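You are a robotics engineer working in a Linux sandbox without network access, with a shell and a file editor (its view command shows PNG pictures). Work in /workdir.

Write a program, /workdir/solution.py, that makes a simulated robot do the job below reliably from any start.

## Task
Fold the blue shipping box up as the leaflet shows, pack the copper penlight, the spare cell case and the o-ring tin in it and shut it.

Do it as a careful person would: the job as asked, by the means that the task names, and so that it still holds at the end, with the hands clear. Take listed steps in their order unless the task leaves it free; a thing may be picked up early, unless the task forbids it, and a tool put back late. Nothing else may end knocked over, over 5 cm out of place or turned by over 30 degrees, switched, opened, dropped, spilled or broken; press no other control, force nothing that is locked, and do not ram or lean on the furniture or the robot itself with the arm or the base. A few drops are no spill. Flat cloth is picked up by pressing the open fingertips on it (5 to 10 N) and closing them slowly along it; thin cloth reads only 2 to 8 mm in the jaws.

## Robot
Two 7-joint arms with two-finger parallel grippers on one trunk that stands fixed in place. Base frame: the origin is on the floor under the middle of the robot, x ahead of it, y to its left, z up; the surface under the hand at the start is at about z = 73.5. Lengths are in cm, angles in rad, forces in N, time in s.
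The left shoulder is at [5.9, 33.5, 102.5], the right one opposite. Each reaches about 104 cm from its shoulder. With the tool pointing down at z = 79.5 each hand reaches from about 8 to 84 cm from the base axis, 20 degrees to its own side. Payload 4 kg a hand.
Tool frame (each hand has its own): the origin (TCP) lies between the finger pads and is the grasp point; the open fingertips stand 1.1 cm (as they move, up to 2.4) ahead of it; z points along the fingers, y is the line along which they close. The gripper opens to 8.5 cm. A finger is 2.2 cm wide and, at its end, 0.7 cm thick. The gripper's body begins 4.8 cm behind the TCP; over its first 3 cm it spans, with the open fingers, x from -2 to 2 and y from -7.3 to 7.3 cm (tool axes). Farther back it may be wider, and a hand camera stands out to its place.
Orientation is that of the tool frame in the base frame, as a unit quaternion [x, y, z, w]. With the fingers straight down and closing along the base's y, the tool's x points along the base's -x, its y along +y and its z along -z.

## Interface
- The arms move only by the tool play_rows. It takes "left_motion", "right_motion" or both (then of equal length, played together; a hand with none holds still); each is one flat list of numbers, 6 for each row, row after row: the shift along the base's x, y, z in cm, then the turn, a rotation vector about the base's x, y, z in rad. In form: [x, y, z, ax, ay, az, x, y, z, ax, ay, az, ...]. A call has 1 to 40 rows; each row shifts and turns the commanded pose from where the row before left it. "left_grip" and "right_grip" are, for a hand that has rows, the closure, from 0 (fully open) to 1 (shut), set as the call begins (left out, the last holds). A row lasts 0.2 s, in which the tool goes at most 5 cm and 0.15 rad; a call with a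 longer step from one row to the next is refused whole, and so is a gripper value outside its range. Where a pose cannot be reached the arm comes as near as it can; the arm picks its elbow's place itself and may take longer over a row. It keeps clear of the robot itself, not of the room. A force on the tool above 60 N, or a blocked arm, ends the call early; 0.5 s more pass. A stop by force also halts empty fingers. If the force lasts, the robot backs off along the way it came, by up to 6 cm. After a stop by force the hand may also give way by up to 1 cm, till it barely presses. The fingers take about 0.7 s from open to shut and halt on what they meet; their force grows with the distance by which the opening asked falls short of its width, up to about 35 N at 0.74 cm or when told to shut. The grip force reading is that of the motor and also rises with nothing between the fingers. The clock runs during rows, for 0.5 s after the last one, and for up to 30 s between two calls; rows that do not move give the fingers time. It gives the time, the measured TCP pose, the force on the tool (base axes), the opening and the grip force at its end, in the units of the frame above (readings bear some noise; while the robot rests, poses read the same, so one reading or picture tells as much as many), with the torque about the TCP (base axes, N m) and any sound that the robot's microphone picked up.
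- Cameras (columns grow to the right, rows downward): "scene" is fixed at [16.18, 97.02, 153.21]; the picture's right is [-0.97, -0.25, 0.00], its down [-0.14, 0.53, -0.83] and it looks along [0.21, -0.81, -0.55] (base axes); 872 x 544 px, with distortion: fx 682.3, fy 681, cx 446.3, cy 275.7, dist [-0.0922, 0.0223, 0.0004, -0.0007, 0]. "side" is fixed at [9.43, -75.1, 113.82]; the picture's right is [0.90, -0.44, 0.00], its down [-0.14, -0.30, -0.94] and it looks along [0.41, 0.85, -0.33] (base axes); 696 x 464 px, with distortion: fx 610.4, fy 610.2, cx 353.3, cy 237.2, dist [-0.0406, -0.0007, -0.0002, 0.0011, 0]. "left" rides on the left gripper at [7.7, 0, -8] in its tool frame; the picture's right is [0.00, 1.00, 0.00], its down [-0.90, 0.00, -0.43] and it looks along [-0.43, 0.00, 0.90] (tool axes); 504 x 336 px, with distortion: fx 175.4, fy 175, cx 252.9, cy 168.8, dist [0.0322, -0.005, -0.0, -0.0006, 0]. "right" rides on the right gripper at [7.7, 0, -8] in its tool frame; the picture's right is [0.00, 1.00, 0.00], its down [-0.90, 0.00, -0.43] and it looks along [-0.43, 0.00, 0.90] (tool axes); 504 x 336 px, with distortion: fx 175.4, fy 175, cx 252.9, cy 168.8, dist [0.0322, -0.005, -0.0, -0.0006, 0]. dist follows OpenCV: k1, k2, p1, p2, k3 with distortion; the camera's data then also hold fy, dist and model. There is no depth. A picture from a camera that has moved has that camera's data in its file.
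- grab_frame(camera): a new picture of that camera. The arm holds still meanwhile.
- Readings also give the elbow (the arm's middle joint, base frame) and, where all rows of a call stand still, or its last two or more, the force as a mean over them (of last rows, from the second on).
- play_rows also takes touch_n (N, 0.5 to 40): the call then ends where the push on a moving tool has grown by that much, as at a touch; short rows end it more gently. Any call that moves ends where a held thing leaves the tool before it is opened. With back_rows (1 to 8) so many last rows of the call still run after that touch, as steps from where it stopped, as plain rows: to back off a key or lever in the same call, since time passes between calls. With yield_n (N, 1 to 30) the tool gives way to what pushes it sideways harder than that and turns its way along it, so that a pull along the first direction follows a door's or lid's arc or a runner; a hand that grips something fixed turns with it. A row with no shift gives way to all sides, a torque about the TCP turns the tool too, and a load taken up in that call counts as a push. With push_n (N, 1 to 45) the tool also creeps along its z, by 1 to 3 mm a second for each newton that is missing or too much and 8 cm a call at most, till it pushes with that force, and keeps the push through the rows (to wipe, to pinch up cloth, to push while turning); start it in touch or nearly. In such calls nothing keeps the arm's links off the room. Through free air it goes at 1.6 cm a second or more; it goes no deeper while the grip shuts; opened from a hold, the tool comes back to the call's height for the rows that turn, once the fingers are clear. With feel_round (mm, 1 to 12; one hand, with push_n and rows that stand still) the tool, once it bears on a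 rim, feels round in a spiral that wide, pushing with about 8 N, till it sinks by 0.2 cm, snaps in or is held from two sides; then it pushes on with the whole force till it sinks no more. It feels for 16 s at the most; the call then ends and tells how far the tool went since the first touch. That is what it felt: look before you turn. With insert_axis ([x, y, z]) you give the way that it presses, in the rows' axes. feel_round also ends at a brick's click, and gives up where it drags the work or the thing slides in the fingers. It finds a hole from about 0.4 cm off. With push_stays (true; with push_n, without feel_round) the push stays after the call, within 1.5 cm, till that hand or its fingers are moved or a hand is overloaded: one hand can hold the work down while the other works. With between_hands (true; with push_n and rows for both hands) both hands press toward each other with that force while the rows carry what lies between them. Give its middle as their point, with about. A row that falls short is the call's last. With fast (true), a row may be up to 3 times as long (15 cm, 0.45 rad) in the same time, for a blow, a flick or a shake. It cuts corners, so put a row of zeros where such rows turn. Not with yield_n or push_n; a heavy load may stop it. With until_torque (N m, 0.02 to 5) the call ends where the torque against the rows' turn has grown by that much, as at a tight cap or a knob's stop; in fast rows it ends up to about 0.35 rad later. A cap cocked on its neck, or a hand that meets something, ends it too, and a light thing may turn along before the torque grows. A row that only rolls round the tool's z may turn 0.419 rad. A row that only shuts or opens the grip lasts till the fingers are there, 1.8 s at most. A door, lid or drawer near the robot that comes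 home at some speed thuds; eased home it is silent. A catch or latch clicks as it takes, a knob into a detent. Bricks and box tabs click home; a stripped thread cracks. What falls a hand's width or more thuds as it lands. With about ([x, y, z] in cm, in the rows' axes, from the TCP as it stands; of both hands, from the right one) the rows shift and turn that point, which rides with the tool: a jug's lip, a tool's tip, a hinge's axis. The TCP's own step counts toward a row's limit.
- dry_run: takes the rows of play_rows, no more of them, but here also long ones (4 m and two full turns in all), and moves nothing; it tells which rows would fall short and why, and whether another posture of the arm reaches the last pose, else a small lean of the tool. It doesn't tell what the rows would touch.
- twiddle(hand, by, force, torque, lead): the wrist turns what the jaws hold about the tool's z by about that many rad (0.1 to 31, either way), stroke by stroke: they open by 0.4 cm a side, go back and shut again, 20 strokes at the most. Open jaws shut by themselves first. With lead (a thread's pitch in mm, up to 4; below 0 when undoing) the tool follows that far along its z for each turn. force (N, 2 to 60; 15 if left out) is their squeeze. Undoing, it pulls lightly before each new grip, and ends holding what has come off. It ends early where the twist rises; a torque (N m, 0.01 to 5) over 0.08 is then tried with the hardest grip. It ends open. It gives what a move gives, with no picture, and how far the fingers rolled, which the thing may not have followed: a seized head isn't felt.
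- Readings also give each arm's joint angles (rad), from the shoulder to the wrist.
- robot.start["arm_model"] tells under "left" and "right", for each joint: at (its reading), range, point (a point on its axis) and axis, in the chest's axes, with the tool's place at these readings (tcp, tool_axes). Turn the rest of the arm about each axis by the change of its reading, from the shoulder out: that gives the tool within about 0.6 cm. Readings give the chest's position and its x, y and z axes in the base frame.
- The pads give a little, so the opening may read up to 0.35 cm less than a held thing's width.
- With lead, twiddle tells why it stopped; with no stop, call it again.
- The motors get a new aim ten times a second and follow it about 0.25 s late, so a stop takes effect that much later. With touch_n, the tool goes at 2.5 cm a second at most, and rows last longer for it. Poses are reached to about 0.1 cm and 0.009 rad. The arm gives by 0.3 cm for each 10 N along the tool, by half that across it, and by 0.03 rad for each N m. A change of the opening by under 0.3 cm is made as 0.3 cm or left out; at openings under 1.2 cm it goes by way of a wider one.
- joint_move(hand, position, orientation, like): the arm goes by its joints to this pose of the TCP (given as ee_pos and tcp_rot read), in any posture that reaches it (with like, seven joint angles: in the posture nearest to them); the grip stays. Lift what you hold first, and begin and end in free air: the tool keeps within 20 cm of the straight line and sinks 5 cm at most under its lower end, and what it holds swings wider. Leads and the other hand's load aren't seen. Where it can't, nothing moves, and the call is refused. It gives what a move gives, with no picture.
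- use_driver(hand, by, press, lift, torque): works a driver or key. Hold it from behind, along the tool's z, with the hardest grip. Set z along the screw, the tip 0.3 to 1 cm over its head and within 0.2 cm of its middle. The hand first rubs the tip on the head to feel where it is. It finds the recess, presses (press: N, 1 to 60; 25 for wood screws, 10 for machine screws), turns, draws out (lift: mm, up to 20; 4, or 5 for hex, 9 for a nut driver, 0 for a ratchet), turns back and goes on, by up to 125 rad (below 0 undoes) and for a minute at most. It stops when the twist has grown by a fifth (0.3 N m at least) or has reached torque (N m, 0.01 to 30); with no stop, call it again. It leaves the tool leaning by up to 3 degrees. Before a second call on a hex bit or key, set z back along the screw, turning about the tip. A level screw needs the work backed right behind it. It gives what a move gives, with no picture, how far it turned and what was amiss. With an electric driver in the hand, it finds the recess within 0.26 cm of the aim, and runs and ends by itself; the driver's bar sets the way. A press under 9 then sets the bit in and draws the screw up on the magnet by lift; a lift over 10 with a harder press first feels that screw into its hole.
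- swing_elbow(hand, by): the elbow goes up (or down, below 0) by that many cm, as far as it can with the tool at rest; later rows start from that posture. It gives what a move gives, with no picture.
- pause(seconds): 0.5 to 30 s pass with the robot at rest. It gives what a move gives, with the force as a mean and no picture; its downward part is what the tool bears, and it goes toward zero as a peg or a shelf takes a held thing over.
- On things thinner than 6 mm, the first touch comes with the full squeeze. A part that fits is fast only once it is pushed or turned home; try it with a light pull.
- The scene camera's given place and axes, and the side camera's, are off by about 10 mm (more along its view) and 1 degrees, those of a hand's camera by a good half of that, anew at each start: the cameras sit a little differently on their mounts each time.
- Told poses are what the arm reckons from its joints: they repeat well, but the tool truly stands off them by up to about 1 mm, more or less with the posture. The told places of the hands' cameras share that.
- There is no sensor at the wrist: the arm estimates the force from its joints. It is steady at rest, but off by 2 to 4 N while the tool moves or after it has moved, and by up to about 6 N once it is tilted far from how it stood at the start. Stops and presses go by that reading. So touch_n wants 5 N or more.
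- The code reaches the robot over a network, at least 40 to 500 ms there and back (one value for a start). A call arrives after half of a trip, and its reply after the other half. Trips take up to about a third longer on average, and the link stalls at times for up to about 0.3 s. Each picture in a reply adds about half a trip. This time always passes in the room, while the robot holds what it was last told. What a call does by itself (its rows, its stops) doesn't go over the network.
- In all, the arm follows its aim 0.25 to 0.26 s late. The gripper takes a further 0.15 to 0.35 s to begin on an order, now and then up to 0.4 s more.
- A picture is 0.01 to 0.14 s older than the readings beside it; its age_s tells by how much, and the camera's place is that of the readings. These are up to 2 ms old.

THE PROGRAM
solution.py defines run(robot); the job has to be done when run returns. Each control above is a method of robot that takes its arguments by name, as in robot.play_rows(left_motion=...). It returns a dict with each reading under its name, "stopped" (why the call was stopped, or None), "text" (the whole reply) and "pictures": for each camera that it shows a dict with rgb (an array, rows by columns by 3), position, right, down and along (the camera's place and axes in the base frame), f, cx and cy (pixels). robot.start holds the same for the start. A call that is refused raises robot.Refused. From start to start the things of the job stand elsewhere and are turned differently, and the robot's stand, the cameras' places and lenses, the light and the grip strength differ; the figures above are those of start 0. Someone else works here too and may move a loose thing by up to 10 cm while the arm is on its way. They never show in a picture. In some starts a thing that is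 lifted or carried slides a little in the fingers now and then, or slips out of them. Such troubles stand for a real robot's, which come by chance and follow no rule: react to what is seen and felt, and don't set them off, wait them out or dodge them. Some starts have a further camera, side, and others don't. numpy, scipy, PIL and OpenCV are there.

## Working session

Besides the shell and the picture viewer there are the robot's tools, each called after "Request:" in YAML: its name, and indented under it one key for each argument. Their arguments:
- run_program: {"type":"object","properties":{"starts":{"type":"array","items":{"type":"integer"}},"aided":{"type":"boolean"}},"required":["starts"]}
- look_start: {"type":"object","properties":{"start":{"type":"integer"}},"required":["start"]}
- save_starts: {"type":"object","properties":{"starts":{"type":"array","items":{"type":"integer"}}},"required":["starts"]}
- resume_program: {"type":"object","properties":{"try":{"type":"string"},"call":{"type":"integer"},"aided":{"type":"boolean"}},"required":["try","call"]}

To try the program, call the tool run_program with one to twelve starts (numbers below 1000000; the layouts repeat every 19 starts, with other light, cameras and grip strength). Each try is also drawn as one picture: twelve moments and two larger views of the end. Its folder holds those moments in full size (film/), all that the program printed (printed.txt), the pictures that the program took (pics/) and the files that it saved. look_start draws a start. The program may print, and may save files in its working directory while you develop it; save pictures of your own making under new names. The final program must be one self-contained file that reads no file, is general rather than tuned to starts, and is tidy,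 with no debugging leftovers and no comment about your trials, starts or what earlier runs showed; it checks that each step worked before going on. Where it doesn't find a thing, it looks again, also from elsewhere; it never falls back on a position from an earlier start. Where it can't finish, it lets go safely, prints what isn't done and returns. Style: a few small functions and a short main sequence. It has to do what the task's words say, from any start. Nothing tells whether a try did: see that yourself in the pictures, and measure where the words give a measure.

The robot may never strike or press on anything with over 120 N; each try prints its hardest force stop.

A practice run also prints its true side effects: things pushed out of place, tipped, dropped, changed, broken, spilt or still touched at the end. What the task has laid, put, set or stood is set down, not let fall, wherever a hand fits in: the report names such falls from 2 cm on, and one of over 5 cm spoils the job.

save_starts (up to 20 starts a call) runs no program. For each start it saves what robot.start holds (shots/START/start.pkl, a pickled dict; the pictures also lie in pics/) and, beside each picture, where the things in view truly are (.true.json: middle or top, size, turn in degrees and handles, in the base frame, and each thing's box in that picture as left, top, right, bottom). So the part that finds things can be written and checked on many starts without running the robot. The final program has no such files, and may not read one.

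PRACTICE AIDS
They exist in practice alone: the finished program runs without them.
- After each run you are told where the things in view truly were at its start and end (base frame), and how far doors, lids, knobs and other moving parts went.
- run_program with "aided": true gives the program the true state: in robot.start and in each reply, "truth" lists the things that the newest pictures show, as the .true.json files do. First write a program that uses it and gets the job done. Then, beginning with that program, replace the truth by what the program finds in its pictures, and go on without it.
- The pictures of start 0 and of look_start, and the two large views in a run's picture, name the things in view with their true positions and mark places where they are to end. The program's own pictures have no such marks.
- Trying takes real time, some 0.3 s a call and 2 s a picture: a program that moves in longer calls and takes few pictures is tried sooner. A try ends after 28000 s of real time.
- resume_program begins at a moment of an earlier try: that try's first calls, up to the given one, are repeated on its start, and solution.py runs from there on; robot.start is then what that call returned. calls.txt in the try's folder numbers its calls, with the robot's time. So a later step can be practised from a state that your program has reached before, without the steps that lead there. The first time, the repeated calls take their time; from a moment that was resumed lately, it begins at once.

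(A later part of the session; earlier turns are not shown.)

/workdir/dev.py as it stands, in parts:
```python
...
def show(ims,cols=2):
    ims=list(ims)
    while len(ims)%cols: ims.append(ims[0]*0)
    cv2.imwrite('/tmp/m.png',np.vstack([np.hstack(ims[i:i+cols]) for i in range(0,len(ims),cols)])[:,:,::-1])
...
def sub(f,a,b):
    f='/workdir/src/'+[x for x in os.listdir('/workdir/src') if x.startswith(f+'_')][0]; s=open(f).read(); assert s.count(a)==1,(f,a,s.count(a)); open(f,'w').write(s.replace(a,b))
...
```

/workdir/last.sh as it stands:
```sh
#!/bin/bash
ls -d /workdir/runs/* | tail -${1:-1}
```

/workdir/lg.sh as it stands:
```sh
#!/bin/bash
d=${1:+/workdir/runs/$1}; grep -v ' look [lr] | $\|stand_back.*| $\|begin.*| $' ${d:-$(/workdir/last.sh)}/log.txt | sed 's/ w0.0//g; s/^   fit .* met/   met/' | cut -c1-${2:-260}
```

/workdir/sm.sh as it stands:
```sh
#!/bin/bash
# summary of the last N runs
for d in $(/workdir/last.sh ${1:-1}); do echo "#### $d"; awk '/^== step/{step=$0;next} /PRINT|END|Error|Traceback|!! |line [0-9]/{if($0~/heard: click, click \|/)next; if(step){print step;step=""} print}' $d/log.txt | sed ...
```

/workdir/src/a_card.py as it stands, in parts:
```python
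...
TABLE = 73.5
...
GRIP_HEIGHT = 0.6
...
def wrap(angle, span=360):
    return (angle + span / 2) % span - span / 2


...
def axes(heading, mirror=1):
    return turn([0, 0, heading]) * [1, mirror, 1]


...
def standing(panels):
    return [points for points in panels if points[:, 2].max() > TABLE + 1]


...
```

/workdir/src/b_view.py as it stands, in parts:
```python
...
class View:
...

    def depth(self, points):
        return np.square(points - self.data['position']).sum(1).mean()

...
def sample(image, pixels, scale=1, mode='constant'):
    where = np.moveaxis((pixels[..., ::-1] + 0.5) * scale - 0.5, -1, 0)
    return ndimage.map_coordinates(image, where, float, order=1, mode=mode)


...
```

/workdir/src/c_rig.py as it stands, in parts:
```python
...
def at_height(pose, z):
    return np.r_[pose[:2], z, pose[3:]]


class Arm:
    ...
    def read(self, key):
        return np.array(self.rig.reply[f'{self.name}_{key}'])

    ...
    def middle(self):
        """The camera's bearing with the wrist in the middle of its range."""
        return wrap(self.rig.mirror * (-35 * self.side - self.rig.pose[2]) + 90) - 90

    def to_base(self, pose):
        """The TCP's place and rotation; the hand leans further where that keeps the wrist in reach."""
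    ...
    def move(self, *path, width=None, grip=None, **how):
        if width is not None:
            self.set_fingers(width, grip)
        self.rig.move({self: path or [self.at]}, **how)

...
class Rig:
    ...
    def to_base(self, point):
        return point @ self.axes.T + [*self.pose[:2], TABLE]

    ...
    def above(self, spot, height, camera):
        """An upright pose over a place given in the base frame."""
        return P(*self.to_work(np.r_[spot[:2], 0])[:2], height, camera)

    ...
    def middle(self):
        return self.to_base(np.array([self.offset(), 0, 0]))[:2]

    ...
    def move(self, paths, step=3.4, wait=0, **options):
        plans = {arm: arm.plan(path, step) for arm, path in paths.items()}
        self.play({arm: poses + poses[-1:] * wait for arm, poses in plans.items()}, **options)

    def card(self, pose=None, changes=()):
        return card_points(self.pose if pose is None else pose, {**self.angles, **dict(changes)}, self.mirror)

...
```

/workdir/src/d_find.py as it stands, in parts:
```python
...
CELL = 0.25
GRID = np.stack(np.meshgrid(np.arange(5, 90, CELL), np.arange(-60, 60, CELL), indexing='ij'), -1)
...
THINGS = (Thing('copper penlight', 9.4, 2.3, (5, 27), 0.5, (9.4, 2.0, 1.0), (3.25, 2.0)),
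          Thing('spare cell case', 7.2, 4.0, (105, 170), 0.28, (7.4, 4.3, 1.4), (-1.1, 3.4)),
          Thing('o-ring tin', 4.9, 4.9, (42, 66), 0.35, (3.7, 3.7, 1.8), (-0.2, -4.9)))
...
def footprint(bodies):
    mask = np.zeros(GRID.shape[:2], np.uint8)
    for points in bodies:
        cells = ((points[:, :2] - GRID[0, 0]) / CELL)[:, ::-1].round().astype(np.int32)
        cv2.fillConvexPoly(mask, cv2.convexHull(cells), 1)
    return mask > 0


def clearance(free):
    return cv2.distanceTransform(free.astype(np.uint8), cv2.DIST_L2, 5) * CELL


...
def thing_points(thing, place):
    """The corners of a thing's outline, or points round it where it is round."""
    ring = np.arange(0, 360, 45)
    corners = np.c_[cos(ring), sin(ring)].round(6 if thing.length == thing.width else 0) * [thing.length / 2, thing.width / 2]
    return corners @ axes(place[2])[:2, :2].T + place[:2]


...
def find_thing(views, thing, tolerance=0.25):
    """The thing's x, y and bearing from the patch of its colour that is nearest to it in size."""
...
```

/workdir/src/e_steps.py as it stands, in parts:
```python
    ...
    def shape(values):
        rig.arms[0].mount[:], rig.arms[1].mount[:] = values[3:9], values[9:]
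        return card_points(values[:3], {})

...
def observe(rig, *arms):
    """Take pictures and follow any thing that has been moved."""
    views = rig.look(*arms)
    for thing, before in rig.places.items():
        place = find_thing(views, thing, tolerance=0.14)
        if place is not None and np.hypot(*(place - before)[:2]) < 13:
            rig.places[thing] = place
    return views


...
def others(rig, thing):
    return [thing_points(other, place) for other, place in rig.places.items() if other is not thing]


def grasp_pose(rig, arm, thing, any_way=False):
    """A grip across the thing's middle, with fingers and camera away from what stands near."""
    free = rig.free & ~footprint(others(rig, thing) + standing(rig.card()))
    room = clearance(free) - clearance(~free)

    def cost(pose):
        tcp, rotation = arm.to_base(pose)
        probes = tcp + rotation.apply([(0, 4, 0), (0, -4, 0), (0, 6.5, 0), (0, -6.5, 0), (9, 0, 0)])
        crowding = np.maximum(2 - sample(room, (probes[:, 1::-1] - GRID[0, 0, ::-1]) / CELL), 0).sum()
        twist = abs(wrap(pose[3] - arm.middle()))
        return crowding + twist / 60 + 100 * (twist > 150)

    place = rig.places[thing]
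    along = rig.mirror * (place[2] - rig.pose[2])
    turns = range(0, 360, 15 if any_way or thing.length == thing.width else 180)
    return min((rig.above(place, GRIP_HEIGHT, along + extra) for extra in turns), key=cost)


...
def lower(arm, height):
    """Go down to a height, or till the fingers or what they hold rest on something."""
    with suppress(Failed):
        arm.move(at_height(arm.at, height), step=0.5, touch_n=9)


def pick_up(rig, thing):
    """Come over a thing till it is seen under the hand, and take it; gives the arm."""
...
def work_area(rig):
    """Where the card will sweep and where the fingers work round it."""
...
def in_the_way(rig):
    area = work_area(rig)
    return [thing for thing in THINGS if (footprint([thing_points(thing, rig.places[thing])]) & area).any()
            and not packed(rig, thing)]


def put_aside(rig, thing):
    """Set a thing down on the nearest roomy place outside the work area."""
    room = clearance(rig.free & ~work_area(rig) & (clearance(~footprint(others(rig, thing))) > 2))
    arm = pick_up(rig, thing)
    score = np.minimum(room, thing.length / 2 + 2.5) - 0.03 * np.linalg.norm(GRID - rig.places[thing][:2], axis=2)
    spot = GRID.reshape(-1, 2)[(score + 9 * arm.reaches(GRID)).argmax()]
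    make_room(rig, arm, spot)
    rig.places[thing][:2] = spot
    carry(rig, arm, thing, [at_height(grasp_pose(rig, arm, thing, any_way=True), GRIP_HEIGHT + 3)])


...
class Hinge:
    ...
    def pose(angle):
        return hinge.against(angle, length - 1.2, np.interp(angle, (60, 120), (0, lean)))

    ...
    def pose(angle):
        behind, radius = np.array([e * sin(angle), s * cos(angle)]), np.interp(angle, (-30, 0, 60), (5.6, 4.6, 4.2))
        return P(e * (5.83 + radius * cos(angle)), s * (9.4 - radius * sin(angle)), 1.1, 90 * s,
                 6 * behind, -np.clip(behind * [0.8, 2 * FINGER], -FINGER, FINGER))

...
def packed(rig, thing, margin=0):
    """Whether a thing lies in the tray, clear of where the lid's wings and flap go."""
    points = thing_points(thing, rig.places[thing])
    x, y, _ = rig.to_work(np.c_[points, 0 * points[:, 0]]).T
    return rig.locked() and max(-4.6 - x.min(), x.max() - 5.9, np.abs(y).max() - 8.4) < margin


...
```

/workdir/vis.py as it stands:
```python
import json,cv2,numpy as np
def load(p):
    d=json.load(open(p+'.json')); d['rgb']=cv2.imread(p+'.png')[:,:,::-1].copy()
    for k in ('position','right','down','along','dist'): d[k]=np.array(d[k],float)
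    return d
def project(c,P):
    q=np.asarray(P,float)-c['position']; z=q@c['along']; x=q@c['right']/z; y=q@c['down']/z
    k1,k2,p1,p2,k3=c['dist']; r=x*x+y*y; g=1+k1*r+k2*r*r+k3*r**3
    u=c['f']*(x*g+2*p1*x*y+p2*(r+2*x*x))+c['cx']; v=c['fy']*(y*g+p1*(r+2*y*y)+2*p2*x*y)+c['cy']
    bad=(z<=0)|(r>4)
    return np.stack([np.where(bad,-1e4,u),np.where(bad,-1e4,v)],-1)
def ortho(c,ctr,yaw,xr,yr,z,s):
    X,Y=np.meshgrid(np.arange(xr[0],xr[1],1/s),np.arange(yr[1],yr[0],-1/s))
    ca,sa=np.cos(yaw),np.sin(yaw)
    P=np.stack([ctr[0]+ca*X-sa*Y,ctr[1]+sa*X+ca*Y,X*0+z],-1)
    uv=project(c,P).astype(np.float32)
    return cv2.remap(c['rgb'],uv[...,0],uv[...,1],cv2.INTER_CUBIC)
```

```bash
cd /workdir && ./sm.sh 4 200 | head -80
```

```text
#### /workdir/runs/059_start38
== step 8 call 135 lock the front wall
[152] 408s raise_front_wall f:-6.35,-2.61,1.99 F 1,1,2 w2.3 e31 !! stopped: stopped in row 3 (left hand): the held thing left the tool | box -0.1,-0.0 -0 FW=90 TOP=11 IW=137 nEf=90
== step 13 call 218 pack the copper penlight
[230] 585s lower f:3.24,2.00,0.85 F -0,3,4 w2.3 e4 !! stopped: stopped in row 13 (left hand): the force on the tool changed by as much as was asked; the commanded pose now lies on the row's line, as f
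[299] 730s
#### /workdir/runs/059_start39
== step 1 call 14 fold a side up
[36] 70s lower f:-19.71,-17.32,0.54 F 0,2,2 w4.8 e5 J 0.26,0.57,-0.26,2.48,0.90,0.17,-0.11 !! stopped: stopped in row 7 (right hand): the force on the tool changed by as much as was asked; the command
== step 14 call 238 pack the spare cell case
[250] 619s lower f:-1.10,3.39,0.95 F 2,0,1 w4.0 e4 !! stopped: stopped in row 13 (right hand): the force on the tool changed by as much as was asked; the commanded pose now lies on the row's line, as 
[295] 730s
#### /workdir/runs/059_start49
== step 2 call 106 fold a side up
PRINT fold a side up: there is no room to work
PRINT fold a side up: there is no room to work
== step 4 call 372 fold an ear in
PRINT fold an ear in: something lies in the way
PRINT fold an ear in: something lies in the way
PRINT fold an ear in: something lies in the way
END no more tries
[422] 767s
#### /workdir/runs/059_start60
== step 1 call 14 fold a side up
[23] 65s lower b:-8.07,-23.94,0.57 F 2,2,1 w2.3 e16 !! stopped: stopped in row 7 (left hand): the force on the tool changed by as much as was asked; the commanded pose now lies on the row's line, as f
== step 8 call 151 lock the front wall
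[166] 448s raise_front_wall f:-6.29,-2.54,1.92 F 0,-0,1 w4.0 e35 !! stopped: stopped in row 5 (right hand): the held thing left the tool | box 0.2,-0.1 0 FW=80 IW=112 nS=87 fS=87
[170] 453s raise_front_wall f:-6.22,-2.67,2.18 F 0,-0,0 w1.8 e20 !! stopped: stopped in row 3 (right hand): the held thing left the tool | TOP=25 IW=134
== step 13 call 295 pack the copper penlight
[306] 726s lower f:3.28,1.93,1.58 F 0,0,1 w2.3 e5 !! stopped: stopped in row 13 (right hand): the force on the tool changed by as much as was asked; the commanded pose now lies on the row's line, as f
[333] 802s
```

```bash
cd /workdir && ./lg.sh 059_start60 330 | grep -A16 '== step 13' ; echo; ./lg.sh 059_start49 170 | grep -v 'pick_up\|let_go\|make_room\|lower' | sed -n 1,75p
```

```text
== step 13 call 235 pack the copper penlight
[236] 611s pick_up b:24.77,0.08,22.95 F -1,-0,-1 e10 | 
[237] 613s pick_up b:31.86,-19.28,19.99 F -3,1,-1 e9 | 
[238] 615s pick_up b:31.92,-19.27,9.01 F -1,0,0 w4.5 e10 | 
   find copper penlight 59.94,11.85,109.29 true [60.1, 11.5, 74.5] -70.0 0
[240] 616s pick_up b:32.30,-19.09,5.53 F -1,1,1 w4.5 e11 | 
[241] 619s lower b:32.41,-19.08,0.65 F -1,-0,0 w4.5 e11 | 
[242] 621s pick_up b:32.41,-19.08,0.63 F -1,1,-0 w2.3 e11 | 
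[243] 622s pick_up b:32.41,-19.06,2.14 F -0,-0,-1 w2.3 e11 | 
[244] 625s make_room f:-27.93,-3.69,22.00 F 2,2,0 e3 | 
[245] 628s carry b:21.95,16.09,6.83 F -1,-1,-1 w2.3 e10 | BW=44 nEb=87
[246] 630s carry b:11.96,15.98,6.79 F -2,0,-2 w2.3 e11 | fEb=87
[247] 631s carry b:2.01,15.93,6.86 F 0,-0,-0 w2.3 e11 | 
[248] 634s carry b:3.24,1.99,6.73 F -1,0,-1 w2.3 e5 | 
[250] 638s lower b:3.22,2.07,0.93 F -1,2,1 w2.3 e5 | 
[251] 641s let_go b:3.25,2.04,0.73 F -3,-1,-0 w3.2 e5 | 
[252] 642s let_go b:3.28,2.00,11.99 F -0,-0,0 w3.2 e5 | 
--
== step 13 call 295 pack the copper penlight
[296] 711s make_room b:32.83,-3.04,22.07 F -1,1,-2 w3.2 e4 | box 0.5,0.0 -0
[297] 712s pick_up f:4.84,1.87,19.95 F 2,1,1 w5.8 e4 | 
[298] 714s pick_up f:4.78,1.94,8.93 F 2,1,2 w3.2 e5 | 
   find copper penlight 38.52,-16.88,171.87 true [39.0, -17.0, 74.8] -7.0 0
[300] 716s pick_up f:4.64,1.92,5.52 F -0,0,1 w3.2 e6 | 
[301] 718s lower f:4.68,1.93,0.92 F 2,2,2 w3.2 e5 | 
[302] 720s pick_up f:4.67,1.94,0.94 F 1,2,2 w2.3 e5 | 
[303] 721s pick_up f:4.65,1.98,2.40 F 1,0,-2 w2.3 e5 | 
[304] 723s carry f:3.24,1.95,6.84 F 0,0,-2 w2.3 e6 | 
[306] 726s lower f:3.28,1.93,1.58 F 0,0,1 w2.3 e5 !! stopped: stopped in row 13 (right hand): the force on the tool changed by as much as was asked; the commanded pose now lies on the row's line, as far along as the tool got | 
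[307] 729s let_go f:3.23,2.04,1.58 F -0,1,2 w3.2 e5 | 
[308] 730s let_go f:3.28,2.01,12.06 F -1,1,0 w3.2 e5 | 
   find copper penlight 38.62,-18.62,180.00 true [39.1, -18.7, 74.8] -1.0 0
   met 0.78
   err 0.52,-0.10 -0.0
== step 16 call 312 shut the lid

[1] 2s survey b:17.06,6.05,29.00 F 1,-1,1 w8.5 e7 | box -6.4,-0.7 75
[2] 18s survey f:-17.00,6.00,29.03 F 3,-1,1 w8.5 e2 | 
[5] 23s survey b:17.03,6.04,28.98 F 1,-0,1 w8.5 e8 | 
[6] 28s survey f:-17.03,6.02,29.02 F 2,-1,1 w8.5 e7 | 
[7] 30s survey b:16.99,-0.08,18.98 F -0,-2,1 w8.5 e10 f:-16.94,-0.01,18.97 F 3,0,1 w8.5 e10 | 
[10] 36s survey b:17.00,-0.03,19.01 F -0,-0,1 w8.5 e11 | 
[11] 42s survey f:-16.96,0.01,19.01 F 1,-1,-0 w8.5 e10 | 
[12] 43s survey b:13.95,-7.92,29.04 F -0,0,1 w8.5 e10 f:-13.99,-8.00,29.01 F 2,3,2 w8.5 e10 | 
   met 0.99
   find copper penlight 42.44,16.31,135.00 true [42.5, 16.3, 74.5] 135.0 0
   find spare cell case 30.21,-27.80,120.96 true [29.9, -27.8, 74.4] 121.0 0
   find o-ring tin 44.75,-31.75,90.00 true [44.6, -31.7, 74.4] 27.0 0
== step 1 call 14 fold a side up
   find copper penlight 42.44,16.19,135.00 true [42.5, 16.3, 74.5] 135.0 0
[23] 62s carry b:-6.71,-28.84,3.57 F 0,-0,0 w2.3 e10 | 
   find copper penlight 60.75,16.37,135.00 true [60.8, 16.5, 74.5] 135.0 0
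   find spare cell case 29.83,-27.93,120.96 true [29.9, -27.8, 74.4] 121.0 0
[36] 90s carry b:10.97,22.41,3.66 F -1,0,1 w4.0 e4 | 
   find spare cell case 30.15,-28.51,30.96 true [30.3, -28.3, 74.4] 211.0 0
   find o-ring tin 44.63,-31.75,45.00 true [44.6, -31.7, 74.4] 27.0 0
[50] 117s carry f:-18.73,16.10,3.60 F 0,-2,1 w4.9 e7 | 
   find o-ring tin 60.62,-30.12,90.00 true [60.6, -30.0, 74.4] -18.0 0
   find spare cell case 30.15,-28.46,30.96 true [30.3, -28.3, 74.4] 211.0 0
[63] 138s carry b:10.95,22.51,3.63 F -0,-1,0 w4.0 e5 | 
   find spare cell case 30.33,-28.30,30.96 true [30.4, -28.1, 74.4] 211.0 0
   find spare cell case 30.33,-28.29,30.47 true [30.4, -28.1, 74.4] 211.0 0
[75] 155s carry b:10.95,22.51,3.66 F -0,-0,0 w4.0 e5 | 
   find spare cell case 30.32,-28.41,30.96 true [30.4, -28.2, 74.4] 211.0 0
   find spare cell case 30.28,-28.37,31.43 true [30.4, -28.2, 74.4] 211.0 0
[87] 171s carry b:10.91,22.45,3.57 F -1,-1,1 w4.0 e4 | 
   find spare cell case 30.25,-28.33,32.01 true [30.4, -28.1, 74.4] 211.0 0
[99] 198s lift_edge b:-0.03,-13.92,-0.05 F 1,-11,4 e11 (oth 2,3,37) | 
[100] 201s lift_edge b:-0.02,-11.89,3.95 F 4,-11,10 e11 (oth 2,3,36) | fS=56
[101] 210s crease b:0.01,-6.26,2.48 F 1,-6,6 e11 (oth 2,3,37) | fS=142 fEf=-17 fEb=-17
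[102] 216s crease b:0.00,-6.25,2.47 F 1,-5,6 e11 (oth 2,3,36) | 
[103] 218s crease b:-0.08,-13.02,4.82 F -0,-0,0 e11 (oth 2,3,36) | fS=85 fEf=-6 fEb=-6
   met 0.98
   err 0.03,-0.07 0.2 fS 80/85
== step 2 call 106 fold a side up
   find spare cell case 30.29,-28.29,31.61 true [30.4, -28.1, 74.4] 211.0 0
[116] 242s carry b:10.87,22.47,3.55 F -0,-1,-1 w4.0 e8 | 
   find spare cell case 30.35,-28.33,32.47 true [30.5, -28.1, 74.4] 212.0 0
   find spare cell case 30.35,-28.31,32.47 true [30.5, -28.1, 74.4] 212.0 0
[128] 259s carry b:10.88,22.42,3.53 F 0,1,-1 w4.0 e8 | 
   find spare cell case 30.30,-28.34,32.47 true [30.4, -28.2, 74.4] 212.0 0
   find spare cell case 30.28,-28.37,32.01 true [30.4, -28.2, 74.4] 212.0 0
[140] 276s carry b:10.85,22.37,3.64 F -1,1,0 w4.0 e8 | 
   find spare cell case 30.32,-28.47,32.47 true [30.5, -28.2, 74.4] 212.0 0
   find spare cell case 30.29,-28.42,32.91 true [30.5, -28.2, 74.4] 212.0 0
[152] 292s carry b:10.80,22.49,3.64 F -1,1,0 w4.0 e8 | 
   find spare cell case 30.47,-28.27,33.69 true [30.6, -28.1, 74.4] 213.0 0
   find spare cell case 30.39,-28.28,33.69 true [30.6, -28.1, 74.4] 213.0 0
[164] 308s carry b:10.88,22.44,3.59 F 0,0,-1 w4.0 e8 | 
   find spare cell case 30.45,-28.37,33.69 true [30.5, -28.2, 74.4] 213.0 0
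   find spare cell case 30.36,-28.35,33.69 true [30.5, -28.2, 74.4] 213.0 0
[176] 325s carry b:10.85,22.46,3.61 F -0,0,-0 w4.0 e8 | 
   find spare cell case 30.32,-28.29,33.69 true [30.5, -28.1, 74.4] 214.0 0
   find spare cell case 30.35,-28.27,33.69 true [30.5, -28.1, 74.4] 214.0 0
[188] 342s carry b:10.92,22.45,3.59 F -1,1,0 w4.0 e8 | 
   find spare cell case 30.41,-28.31,33.69 true [30.5, -28.1, 74.4] 214.0 0
   find spare cell case 30.32,-28.29,33.69 true [30.5, -28.1, 74.4] 214.0 0
[200] 358s carry b:10.91,22.46,3.56 F 0,0,1 w4.0 e8 | 
   find spare cell case 30.33,-28.37,33.69 true [30.5, -28.1, 74.4] 213.0 0
   find spare cell case 30.36,-28.35,33.69 true [30.5, -28.1, 74.4] 213.0 0
[212] 374s carry b:10.91,22.38,3.63 F -1,-1,0 w4.0 e8 | 
   find spare cell case 30.30,-28.35,34.51 true [30.5, -28.2, 74.4] 214.0 0
PRINT fold a side up: there is no room to work
   met 0.97
   err 0.04,-0.10 0.3 nS 1/0
   find spare cell case 30.30,-28.38,33.69 true [30.5, -28.2, 74.4] 214.0 0
[228] 402s carry b:10.77,22.40,3.58 F 0,0,1 w4.0 e8 | 
   find spare cell case 30.33,-28.37,33.69 true [30.5, -28.1, 74.4] 214.0 0
   find spare cell case 30.38,-28.33,33.69 true [30.5, -28.1, 74.4] 214.0 0
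[240] 418s carry b:10.87,22.47,3.56 F -0,0,0 w4.0 e8 | 
   find spare cell case 30.34,-28.32,33.69 true [30.4, -28.1, 74.4] 214.0 0
```

View /workdir/runs/059_start49/film.png

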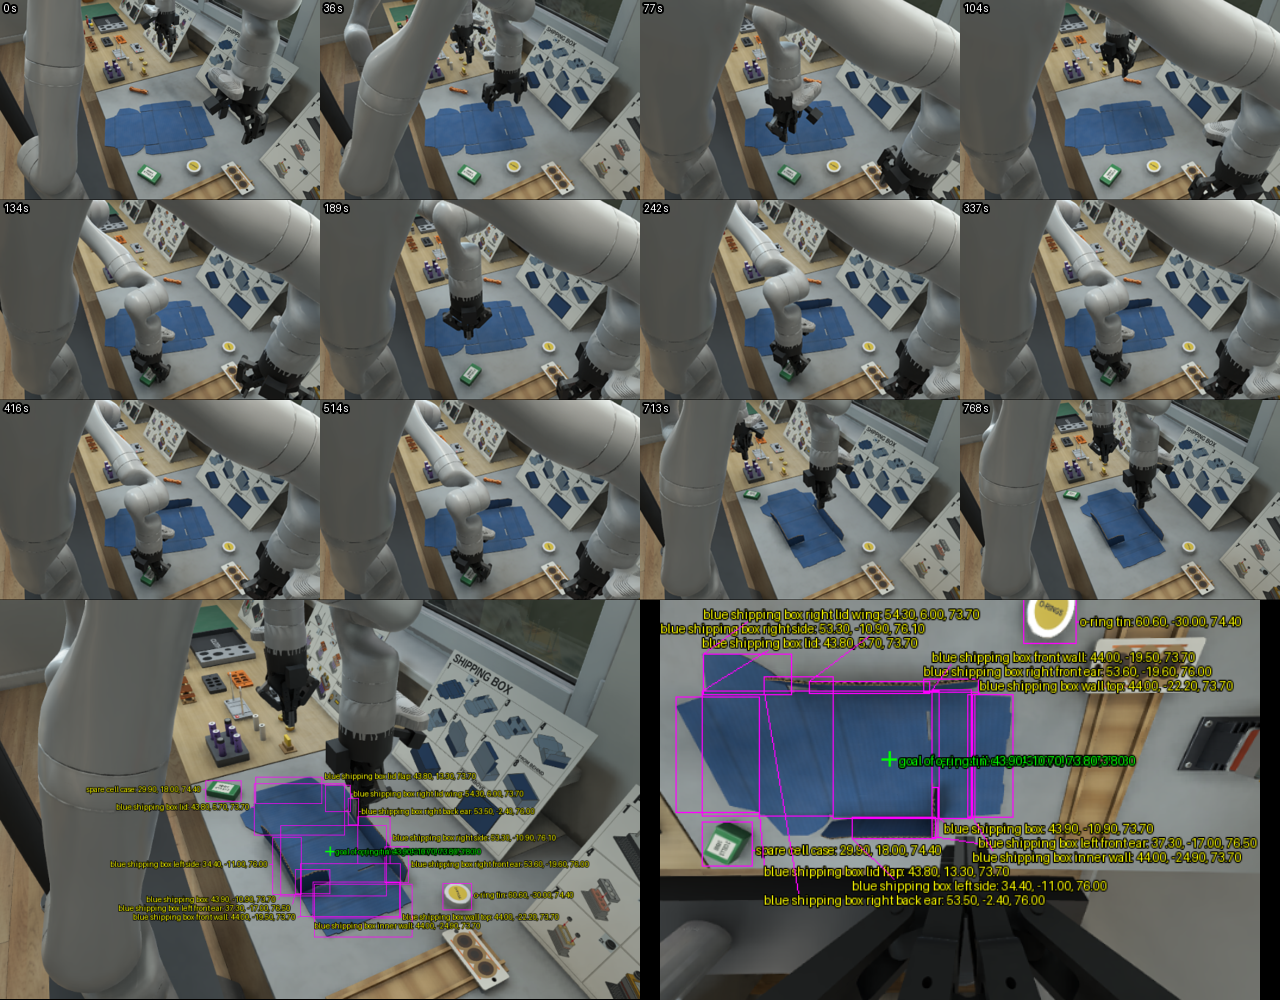

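```bash
cd /workdir && cat > t11.py <<'E'
from dev import *
import zlib,base64
class R(Rig):
    def __init__(s): s.arms=[]; s.heard=''
    def set_frame(self,pose,mirror=None):
        self.pose, self.mirror = np.array(pose, float), mirror or self.mirror
        self.axes = axes(pose[2], self.mirror)
def state(run,k):
    S=pickle.loads(zlib.decompress(base64.b64decode(open(f'runs/{run}/state{k}.txt').read())))
    g=R(); g.angles,g.free,g.heard=S['angles'],S['free'],S['heard']; g.places=dict(zip(THINGS,S['places'])); g.set_frame(S['pose'],S['mirror']); return g
def pic(g):
    im=np.zeros(GRID.shape[:2]+(3,),np.uint8); im[g.free]=120; w=work_area(g); im[w]=im[w]//2+np.array([100,0,0],np.uint8)
    im[footprint(g.card())]=(40,80,200)
    for t,c in zip(THINGS,((255,140,0),(0,255,0),(255,255,0))): im[footprint([thing_points(t,g.places[t])])]=c
    return np.ascontiguousarray(im[40:300,20:460][::-1,::-1])
if __name__=='__main__':
    show([pic(state(*a.split(':'))) for a in sys.argv[1:]],3)
E
python3 t11.py 059_start49:1 059_start49:2 059_start49:4 059_start60:1 059_start60:2 059_start60:4 059_start38:1 059_start38:2 059_start38:4 059_start39:1 059_start39:2 059_start39:4; ./lg.sh 059_start49 170 | grep -v 'pick_up\|let_go\|make_room\|lower' | tail -32; ./lg.sh 059_start60 200 | sed -n '/call 235/,/call 295/p' | grep 'find\|err\|==\|box '
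```

```text
[358] 624s crease b:-0.04,13.03,4.94 F -0,-1,0 e13 (oth 1,-6,32) | nS=85 nEf=-8 nEb=-8
   met 0.86
   err 0.01,0.07 -0.4 nS 88/85
== step 3 call 361 fold an ear in
[368] 662s fold_ear (oth 4,-0,20) f:-1.99,7.63,1.13 F 3,-2,2 e17 | nS=81 nEf=158
[369] 664s fold_ear (oth 4,-0,20) f:-7.86,5.77,1.19 F 4,0,2 e12 | nEf=86
   met 0.90
   err 0.02,0.06 -0.4 nEf 84/86
== step 4 call 372 fold an ear in
   find spare cell case 31.69,16.44,135.00 true [30.1, 18.0, 74.4] 138.0 0
PRINT fold an ear in: something lies in the way
   met 0.93
   err 0.02,0.04 -0.4 fEf -5/-6
   find spare cell case 30.07,17.98,137.29 true [30.1, 18.0, 74.4] 138.0 0
   find spare cell case 30.07,17.98,137.29 true [30.1, 18.0, 74.4] 138.0 0
   find spare cell case 30.03,17.96,137.73 true [30.1, 18.0, 74.4] 138.0 0
[390] 706s carry b:29.03,13.74,3.57 F -0,-0,0 w4.0 e8 J 0.19,0.52,-0.48,2.36,0.64,0.39,-0.47 | 
   find spare cell case 30.04,18.04,138.81 true [30.0, 18.1, 74.4] 139.0 0
   find spare cell case 31.70,16.53,138.37 true [30.0, 18.1, 74.4] 139.0 0
PRINT fold an ear in: something lies in the way
   met 0.89
   err 0.03,0.06 -0.4 fEf -5/-6
   find spare cell case 30.03,18.05,138.81 true [30.0, 18.1, 74.4] 139.0 0
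   find spare cell case 30.03,18.05,138.81 true [30.0, 18.1, 74.4] 139.0 0
   find spare cell case 30.00,18.03,138.81 true [30.0, 18.1, 74.4] 139.0 0
[413] 748s carry b:29.06,13.74,3.61 F -1,-1,1 w4.0 e8 J 0.18,0.52,-0.48,2.36,0.64,0.39,-0.50 | 
   find spare cell case 29.91,17.94,139.40 true [29.9, 18.0, 74.4] 139.0 0
   find spare cell case 31.81,16.31,135.00 true [29.9, 18.0, 74.4] 139.0 0
PRINT fold an ear in: something lies in the way
   met 0.90
   err 0.02,0.06 -0.4 fEf -5/-6
END no more tries
== step 13 call 235 pack the copper penlight
   find copper penlight 59.94,11.85,109.29 true [60.1, 11.5, 74.5] -70.0 0
   find copper penlight 38.50,-17.12,180.00 true [39.0, -17.1, 74.8] 0.0 0
   err -0.05,-0.13 -0.5
== step 14 call 256 pack the spare cell case
[257] 653s pick_up f:-5.10,-0.35,20.01 F -0,0,0 e7 | box -0.0,-0.1 -0
   find spare cell case 62.41,-37.57,101.31 true [62.3, -37.5, 74.4] 102.0 0
[269] 675s let_go f:-1.14,3.37,0.81 F 1,0,4 w4.9 e1 | box -0.5,-0.0 -0
   find spare cell case 36.88,-22.00,180.00 true [37.1, -22.0, 74.7] 0.0 0
   err -0.55,-0.03 -0.5
[275] 681s stand_back b:24.82,0.33,20.07 F -1,2,-1 w3.2 e4 f:-5.12,-0.35,19.95 F -0,-0,0 w4.9 e0 | box -0.1,-0.2 0
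   err 0.30,-0.18 -0.7
== step 15 call 279 pack the o-ring tin
[280] 688s pick_up f:-11.48,16.09,20.01 F 0,-0,-1 w4.9 e-3 | box 0.3,-0.2 -1
   find o-ring tin 24.00,-32.62,180.00 true [24.1, -32.5, 74.4] -8.0 0
   find o-ring tin 45.12,-21.88,90.00 true [45.3, -21.7, 74.7] -23.0 0
   err 0.47,0.03 -0.1
== step 13 call 295 pack the copper penlight
```

View /tmp/m.png

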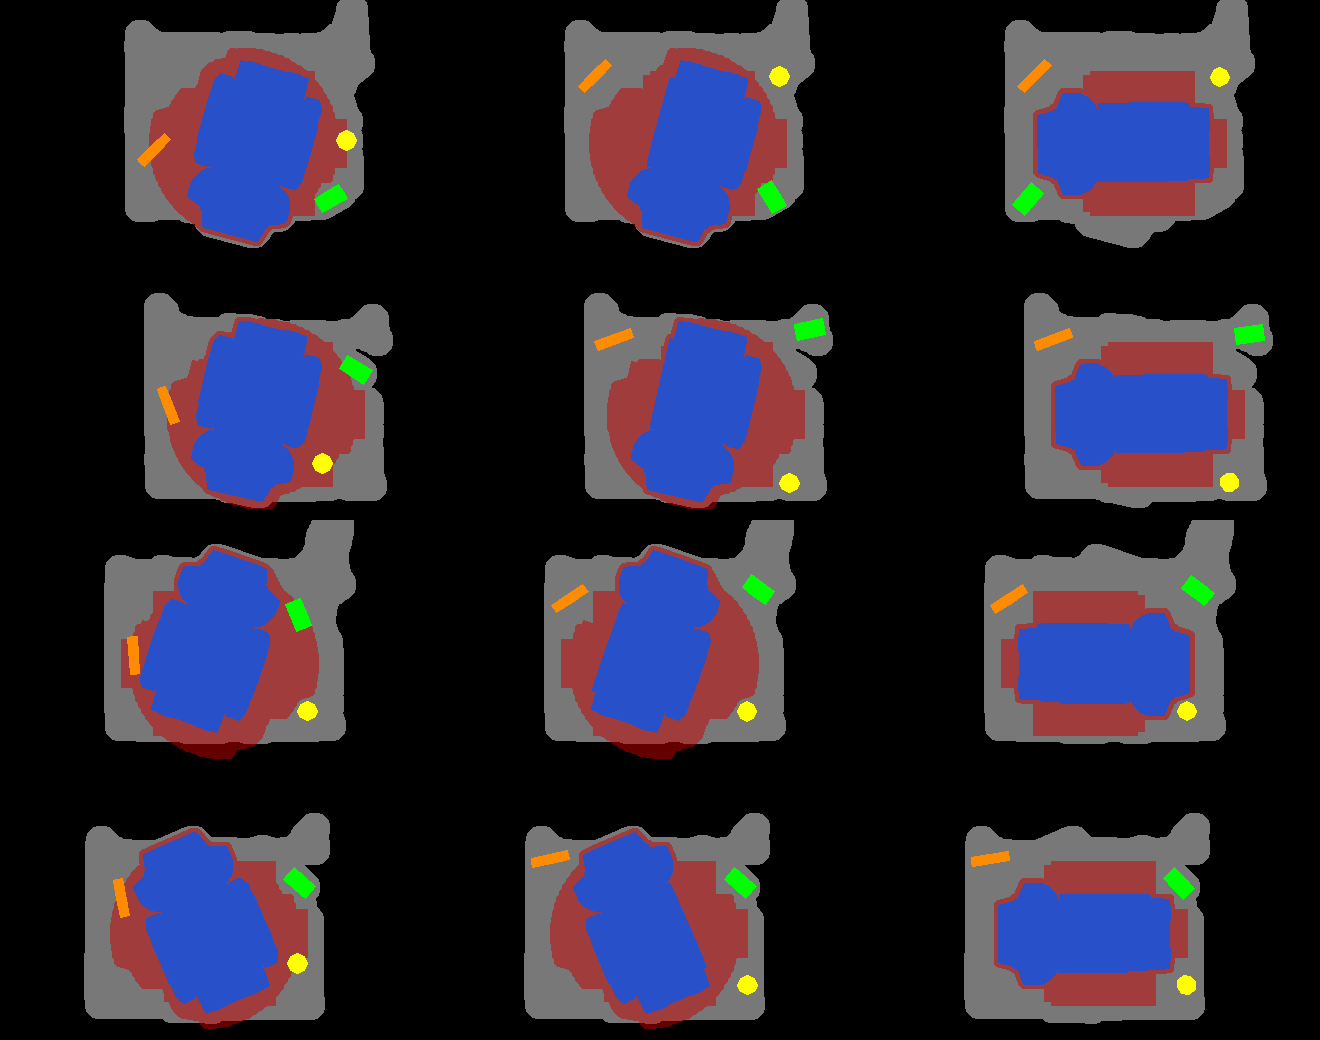

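```bash
cd /workdir && ls runs/*/state1.txt | sed 's/runs.//; s/.state1.txt//' | awk -F_start '{printf "%s(%d) ", $0, $2%19}'; echo; cat t5.py; ls t*.py
```

```text
036_start26(7) 037_start26(7) 038_start26(7) 040_start26(7) 048_start27(8) 048_start41(3) 049_start27(8) 051_start27(8) 052_start29(10) 052_start34(15) 056_start34(15) 057_start34(15) 058_start44(6) 058_start46(8) 059_start38(0) 059_start39(1) 059_start49(11) 059_start60(3) 
from dev import *
ims=[]
for arg in sys.argv[1:]:
    if '_' in arg: L=run_shots(arg); continue
    for s,p in L:
        if s['n']==abs(int(arg)):
            if int(arg)<0: ims.append(cv2.resize(p['rgb'],None,fx=1.3,fy=1.3,interpolation=cv2.INTER_CUBIC)); continue
            v=view_of(s,p); pose,ang=true_state(s) if s['truth'] else (s['pose'],s['angles']); ims.append(cv2.resize(overlay(v,card_points(pose,ang,s['mirror'])),(655,437),interpolation=cv2.INTER_AREA))
show(ims,min(3,len(ims)))
t1.py
t10.py
t11.py
t2.py
t3.py
t4.py
t5.py
t6.py
t7.py
t8.py
t9.py
t_ortho.py
```

```bash
cd /workdir && grep -l 'free_table' t*.py; cat t4.py | head -50; ls runs | tr '\n' ' '
```

```text
t3.py
t4.py
from dev import *
import pickle
ims=[]
class R: start=pickle.load(open('shots/0/start.pkl','rb'))
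for d in sys.argv[1:]:
    s=int(d.split('start')[1]); T=truth0(s); b=T['blue shipping box']; pose=np.array([*b['centre'][:2],b['yaw']+90])
    mounts={'left':np.zeros(6),'right':np.zeros(6)}
    V=[View(load(f[:-4]),mounts[f.split('_')[-1][:-4]],fingers(load(f[:-4]),8.5)) for f in [f for f in sorted(glob.glob(f'{d}/pics/*.png')) if '000_' not in f][:6]]
    def shape(v):
        mounts['left'][:]=v[3:9]; mounts['right'][:]=v[9:]; return card_points(v[:3],{})
    v,q=fit_outline(V,shape,np.r_[search_card(V,{},1),np.zeros(12)],np.r_[10,10,30,[1,1,1,1,1,1]*2]); B=shape(v)
    line=f'{s} {wrap(v[:3]-pose)} q{q:.2f}'
    for th in THINGS:
        p=find_thing(V,th); tt=T[th.name]
        line+=f' | {None if p is None else wrap(p-[*tt["centre"][:2],tt["yaw"]+90],180)}'
        if p is not None: B.append(thing_points(th,p))
    rig=Rig(R); rig.set_frame(v[:3],1 if sin(v[2])>0 else -1); rig.free=free=free_table(V,B)
    path=sideways_path(rig); print(line,path[-1])
    swept = footprint([points for pose in [rig.pose, *path] for points in rig.card(pose)])
    area=(clearance(~swept) < 1) | (clearance(~footprint(rig.card(path[-1]))) < 4)
    tot=sum(from_above(w,np.dstack([w.rgb*w.known[...,None],w.known])) for w in V); im=tot[...,:3]/np.maximum(tot[...,3:],1)
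    room=clearance(free&~area); im[room>3.5]*=[1.3,1.3,.7]; im[room>5]*=[1,.6,.6]
    im=np.clip(im,0,255).astype(np.uint8)
    for m,c in ((free,(0,255,0)),(area,(255,0,0)),(footprint(rig.card(path[-1])),(255,255,255))): cv2.drawContours(im,cv2.findContours(m.astype(np.uint8),cv2.RETR_LIST,cv2.CHAIN_APPROX_NONE)[0],-1,c,1)
    ims.append(im[::-1,::-1][20:-20,60:-50])
show(ims,4)
002_start0 003_start7 004_start7 005_start7 006_start7 007_start7 008_start7 009_start7 010_start7 011_start7 012_start7 013_start7 014_start7 015_start7 016_start7 017_start7 018_start7 019_start7 020_start7 021_start7 022_start7 023_start7 024_start7 025_start7 026_start7 027_start7 028_start7 029_start7 030_start7 031_start7 032_start7 033_start0 033_start1 033_start10 033_start15 033_start2 033_start3 033_start6 033_start8 034_start22 034_start24 035_start20 035_start26 036_start26 037_start26 038_start26 039_start26 040_start26 041_start26 042_start26 043_start26 044_start26 045_start26 046_start26 047_start26 048_start27 048_start41 049_start27 050_start27 051_start27 052_start29 052_start34 053_start29 054_start29 055_start29 056_start34 057_start34 058_start44 058_start46 059_start38 059_start39 059_start49 059_start60 
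```

```bash
cd /workdir && python3 - <<'E'
from dev import *
sub('e','''        place = find_thing(views, thing, tolerance=0.14)
        if place is not None and np.hypot(*(place - before)[:2]) < 13:
''','''        place = find_thing(views, thing, tolerance=0.14)
        doubt = 0.7 * min(view.slant(before) for view in views) ** 2
        if place is not None and doubt < np.hypot(*(place - before)[:2]) < 13:
''')
sub('b','''    def depth(self, points):
''','''    def slant(self, spot):
        """How far off a place on the table lies, in heights of the camera."""
        x, y, z = self.data['position']
        return np.hypot(x - spot[0], y - spot[1]) / (z - TABLE)

    def depth(self, points):
''')
sub('e','''        arm.move(at_height(arm.at, height), step=0.5, touch_n=9)
''','''        arm.move(at_height(arm.at, height + 0.7), step=0.5, touch_n=9)
        arm.move(at_height(arm.at, height), step=0.3)
''')
sub('e','''def grasp_pose(rig, arm, thing, any_way=False):
    """A grip across the thing's middle, with fingers and camera away from what stands near."""
    free = rig.free & ~footprint(others(rig, thing) + standing(rig.card()))
    room = clearance(free) - clearance(~free)

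    def cost(pose):
        tcp, rotation = arm.to_base(pose)
        probes = tcp + rotation.apply([(0, 4, 0), (0, -4, 0), (0, 6.5, 0), (0, -6.5, 0), (9, 0, 0)])
        crowding = np.maximum(2 - sample(room, (probes[:, 1::-1] - GRID[0, 0, ::-1]) / CELL), 0).sum()
        twist = abs(wrap(pose[3] - arm.middle()))
        return crowding + twist / 60 + 100 * (twist > 150)

    place = rig.places[thing]
    along = rig.mirror * (place[2] - rig.pose[2])
    turns = range(0, 360, 15 if any_way or thing.length == thing.width else 180)
    return min((rig.above(place, GRIP_HEIGHT, along + extra) for extra in turns), key=cost)
''','''def grasp_pose(rig, arm, thing, bay=None):
    """A grip across the thing's middle, with fingers and camera away from what stands near.
    In a bay, the thing may be turned any way that fits it."""
    def crowding(free, probes, need):
        points = np.array([tcp + rotation.apply(probes) for tcp, rotation in map(arm.to_base, poses)])
        room = sample(clearance(free) - clearance(~free), (points[..., 1::-1] - GRID[0, 0, ::-1]) / CELL)
        return np.maximum(need - room, 0).sum(1)

    place = rig.places[thing]
    along = rig.mirror * (place[2] - rig.pose[2])
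    bearings = along + np.arange(0, 360, 180 if bay is None and thing.length > thing.width else 15)
    poses = [rig.above(place, GRIP_HEIGHT, bearing) for bearing in bearings]
    twist = np.abs(wrap(bearings - arm.middle()))
    cost = twist / 60 + 100 * (twist > 150)
    cost += crowding(rig.free & ~footprint(others(rig, thing) + standing(rig.card())),
                     [(0, 4, 0), (0, -4, 0), (0, 6.5, 0), (0, -6.5, 0), (9, 0, 0)], 2)
    if bay is not None:
        cost += 4 * crowding(bay, [(*corner, 0) for corner in thing_points(thing, np.zeros(3))], 0.5)
    return poses[cost.argmin()]
''')
sub('e','''    area = work_area(rig)
''','''    area = clearance(work_area(rig)) > 0.8
''')
sub('e','''    room = clearance(rig.free & ~work_area(rig) & (clearance(~footprint(others(rig, thing))) > 2))
    arm = pick_up(rig, thing)
    score = np.minimum(room, thing.length''','''    bay = rig.free & ~work_area(rig) & (clearance(~footprint(others(rig, thing))) > 2)
    arm = pick_up(rig, thing)
    score = np.minimum(clearance(bay), thing.length''')
sub('e','grasp_pose(rig, arm, thing, any_way=True)','grasp_pose(rig, arm, thing, bay)')
sub('e','x.max() - 5.9','x.max() - 6.8')
E
grep -n 'look\|met\|err' runs/059_start60/log.txt | tail -32 | cut -c1-200; python3 t5.py 059_start60 273 274 293 294
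```

```text
309:   fit 40.37,-20.45,89.45 91,95,83,79,91,89,101,76,88,95,92,71,49,16 met 0.76
310:   err -0.05,-0.13 -0.5
315:[260] 0s observe look r | 
323:[267] 0s observe look r | 
327:[271] 0s carry look r | 
330:[273] 0s observe look l | 
331:[274] 0s observe look r | 
332:   fit 40.43,-21.04,89.23 95,93,81,84,90,90,101,77,89,93,96,71,47,17 met 0.69
333:   err -0.55,-0.03 -0.5
337:[278] 0s observe look l | 
338:[279] 0s observe look r | 
339:   fit 40.22,-21.29,89.68 90,96,82,84,90,89,102,79,82,97,89,78,43,22 met 0.93
340:   err 0.30,-0.18 -0.7
344:[282] 0s observe look r | 
351:[288] 0s observe look r | 
355:[292] 0s carry look r | 
358:[294] 0s observe look l | 
359:[295] 0s observe look r | 
360:   fit 40.42,-21.57,89.07 94,94,84,81,90,90,101,77,93,95,93,72,40,25 met 0.79
361:   err 0.47,0.03 -0.1
366:[299] 0s observe look r | 
373:[305] 0s observe look r | 
377:[309] 0s carry look r | 
380:[311] 0s observe look l | 
381:[312] 0s observe look r | 
382:   fit 40.29,-21.62,89.02 95,96,86,87,90,90,101,78,94,96,91,72,40,24 met 0.78
383:   err 0.52,-0.10 -0.0
388:[316] 0s observe look l | 
406:[334] 0s observe look l | 
407:[335] 0s observe look r | 
408:   fit 40.67,-21.48,88.78 95,90,85,85,90,90,100,77,91,97,93,76,84,89 met 0.93
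409:   err 0.27,0.17 0.2 FLAP 72/86 BW 84/88 LID 89/94
```

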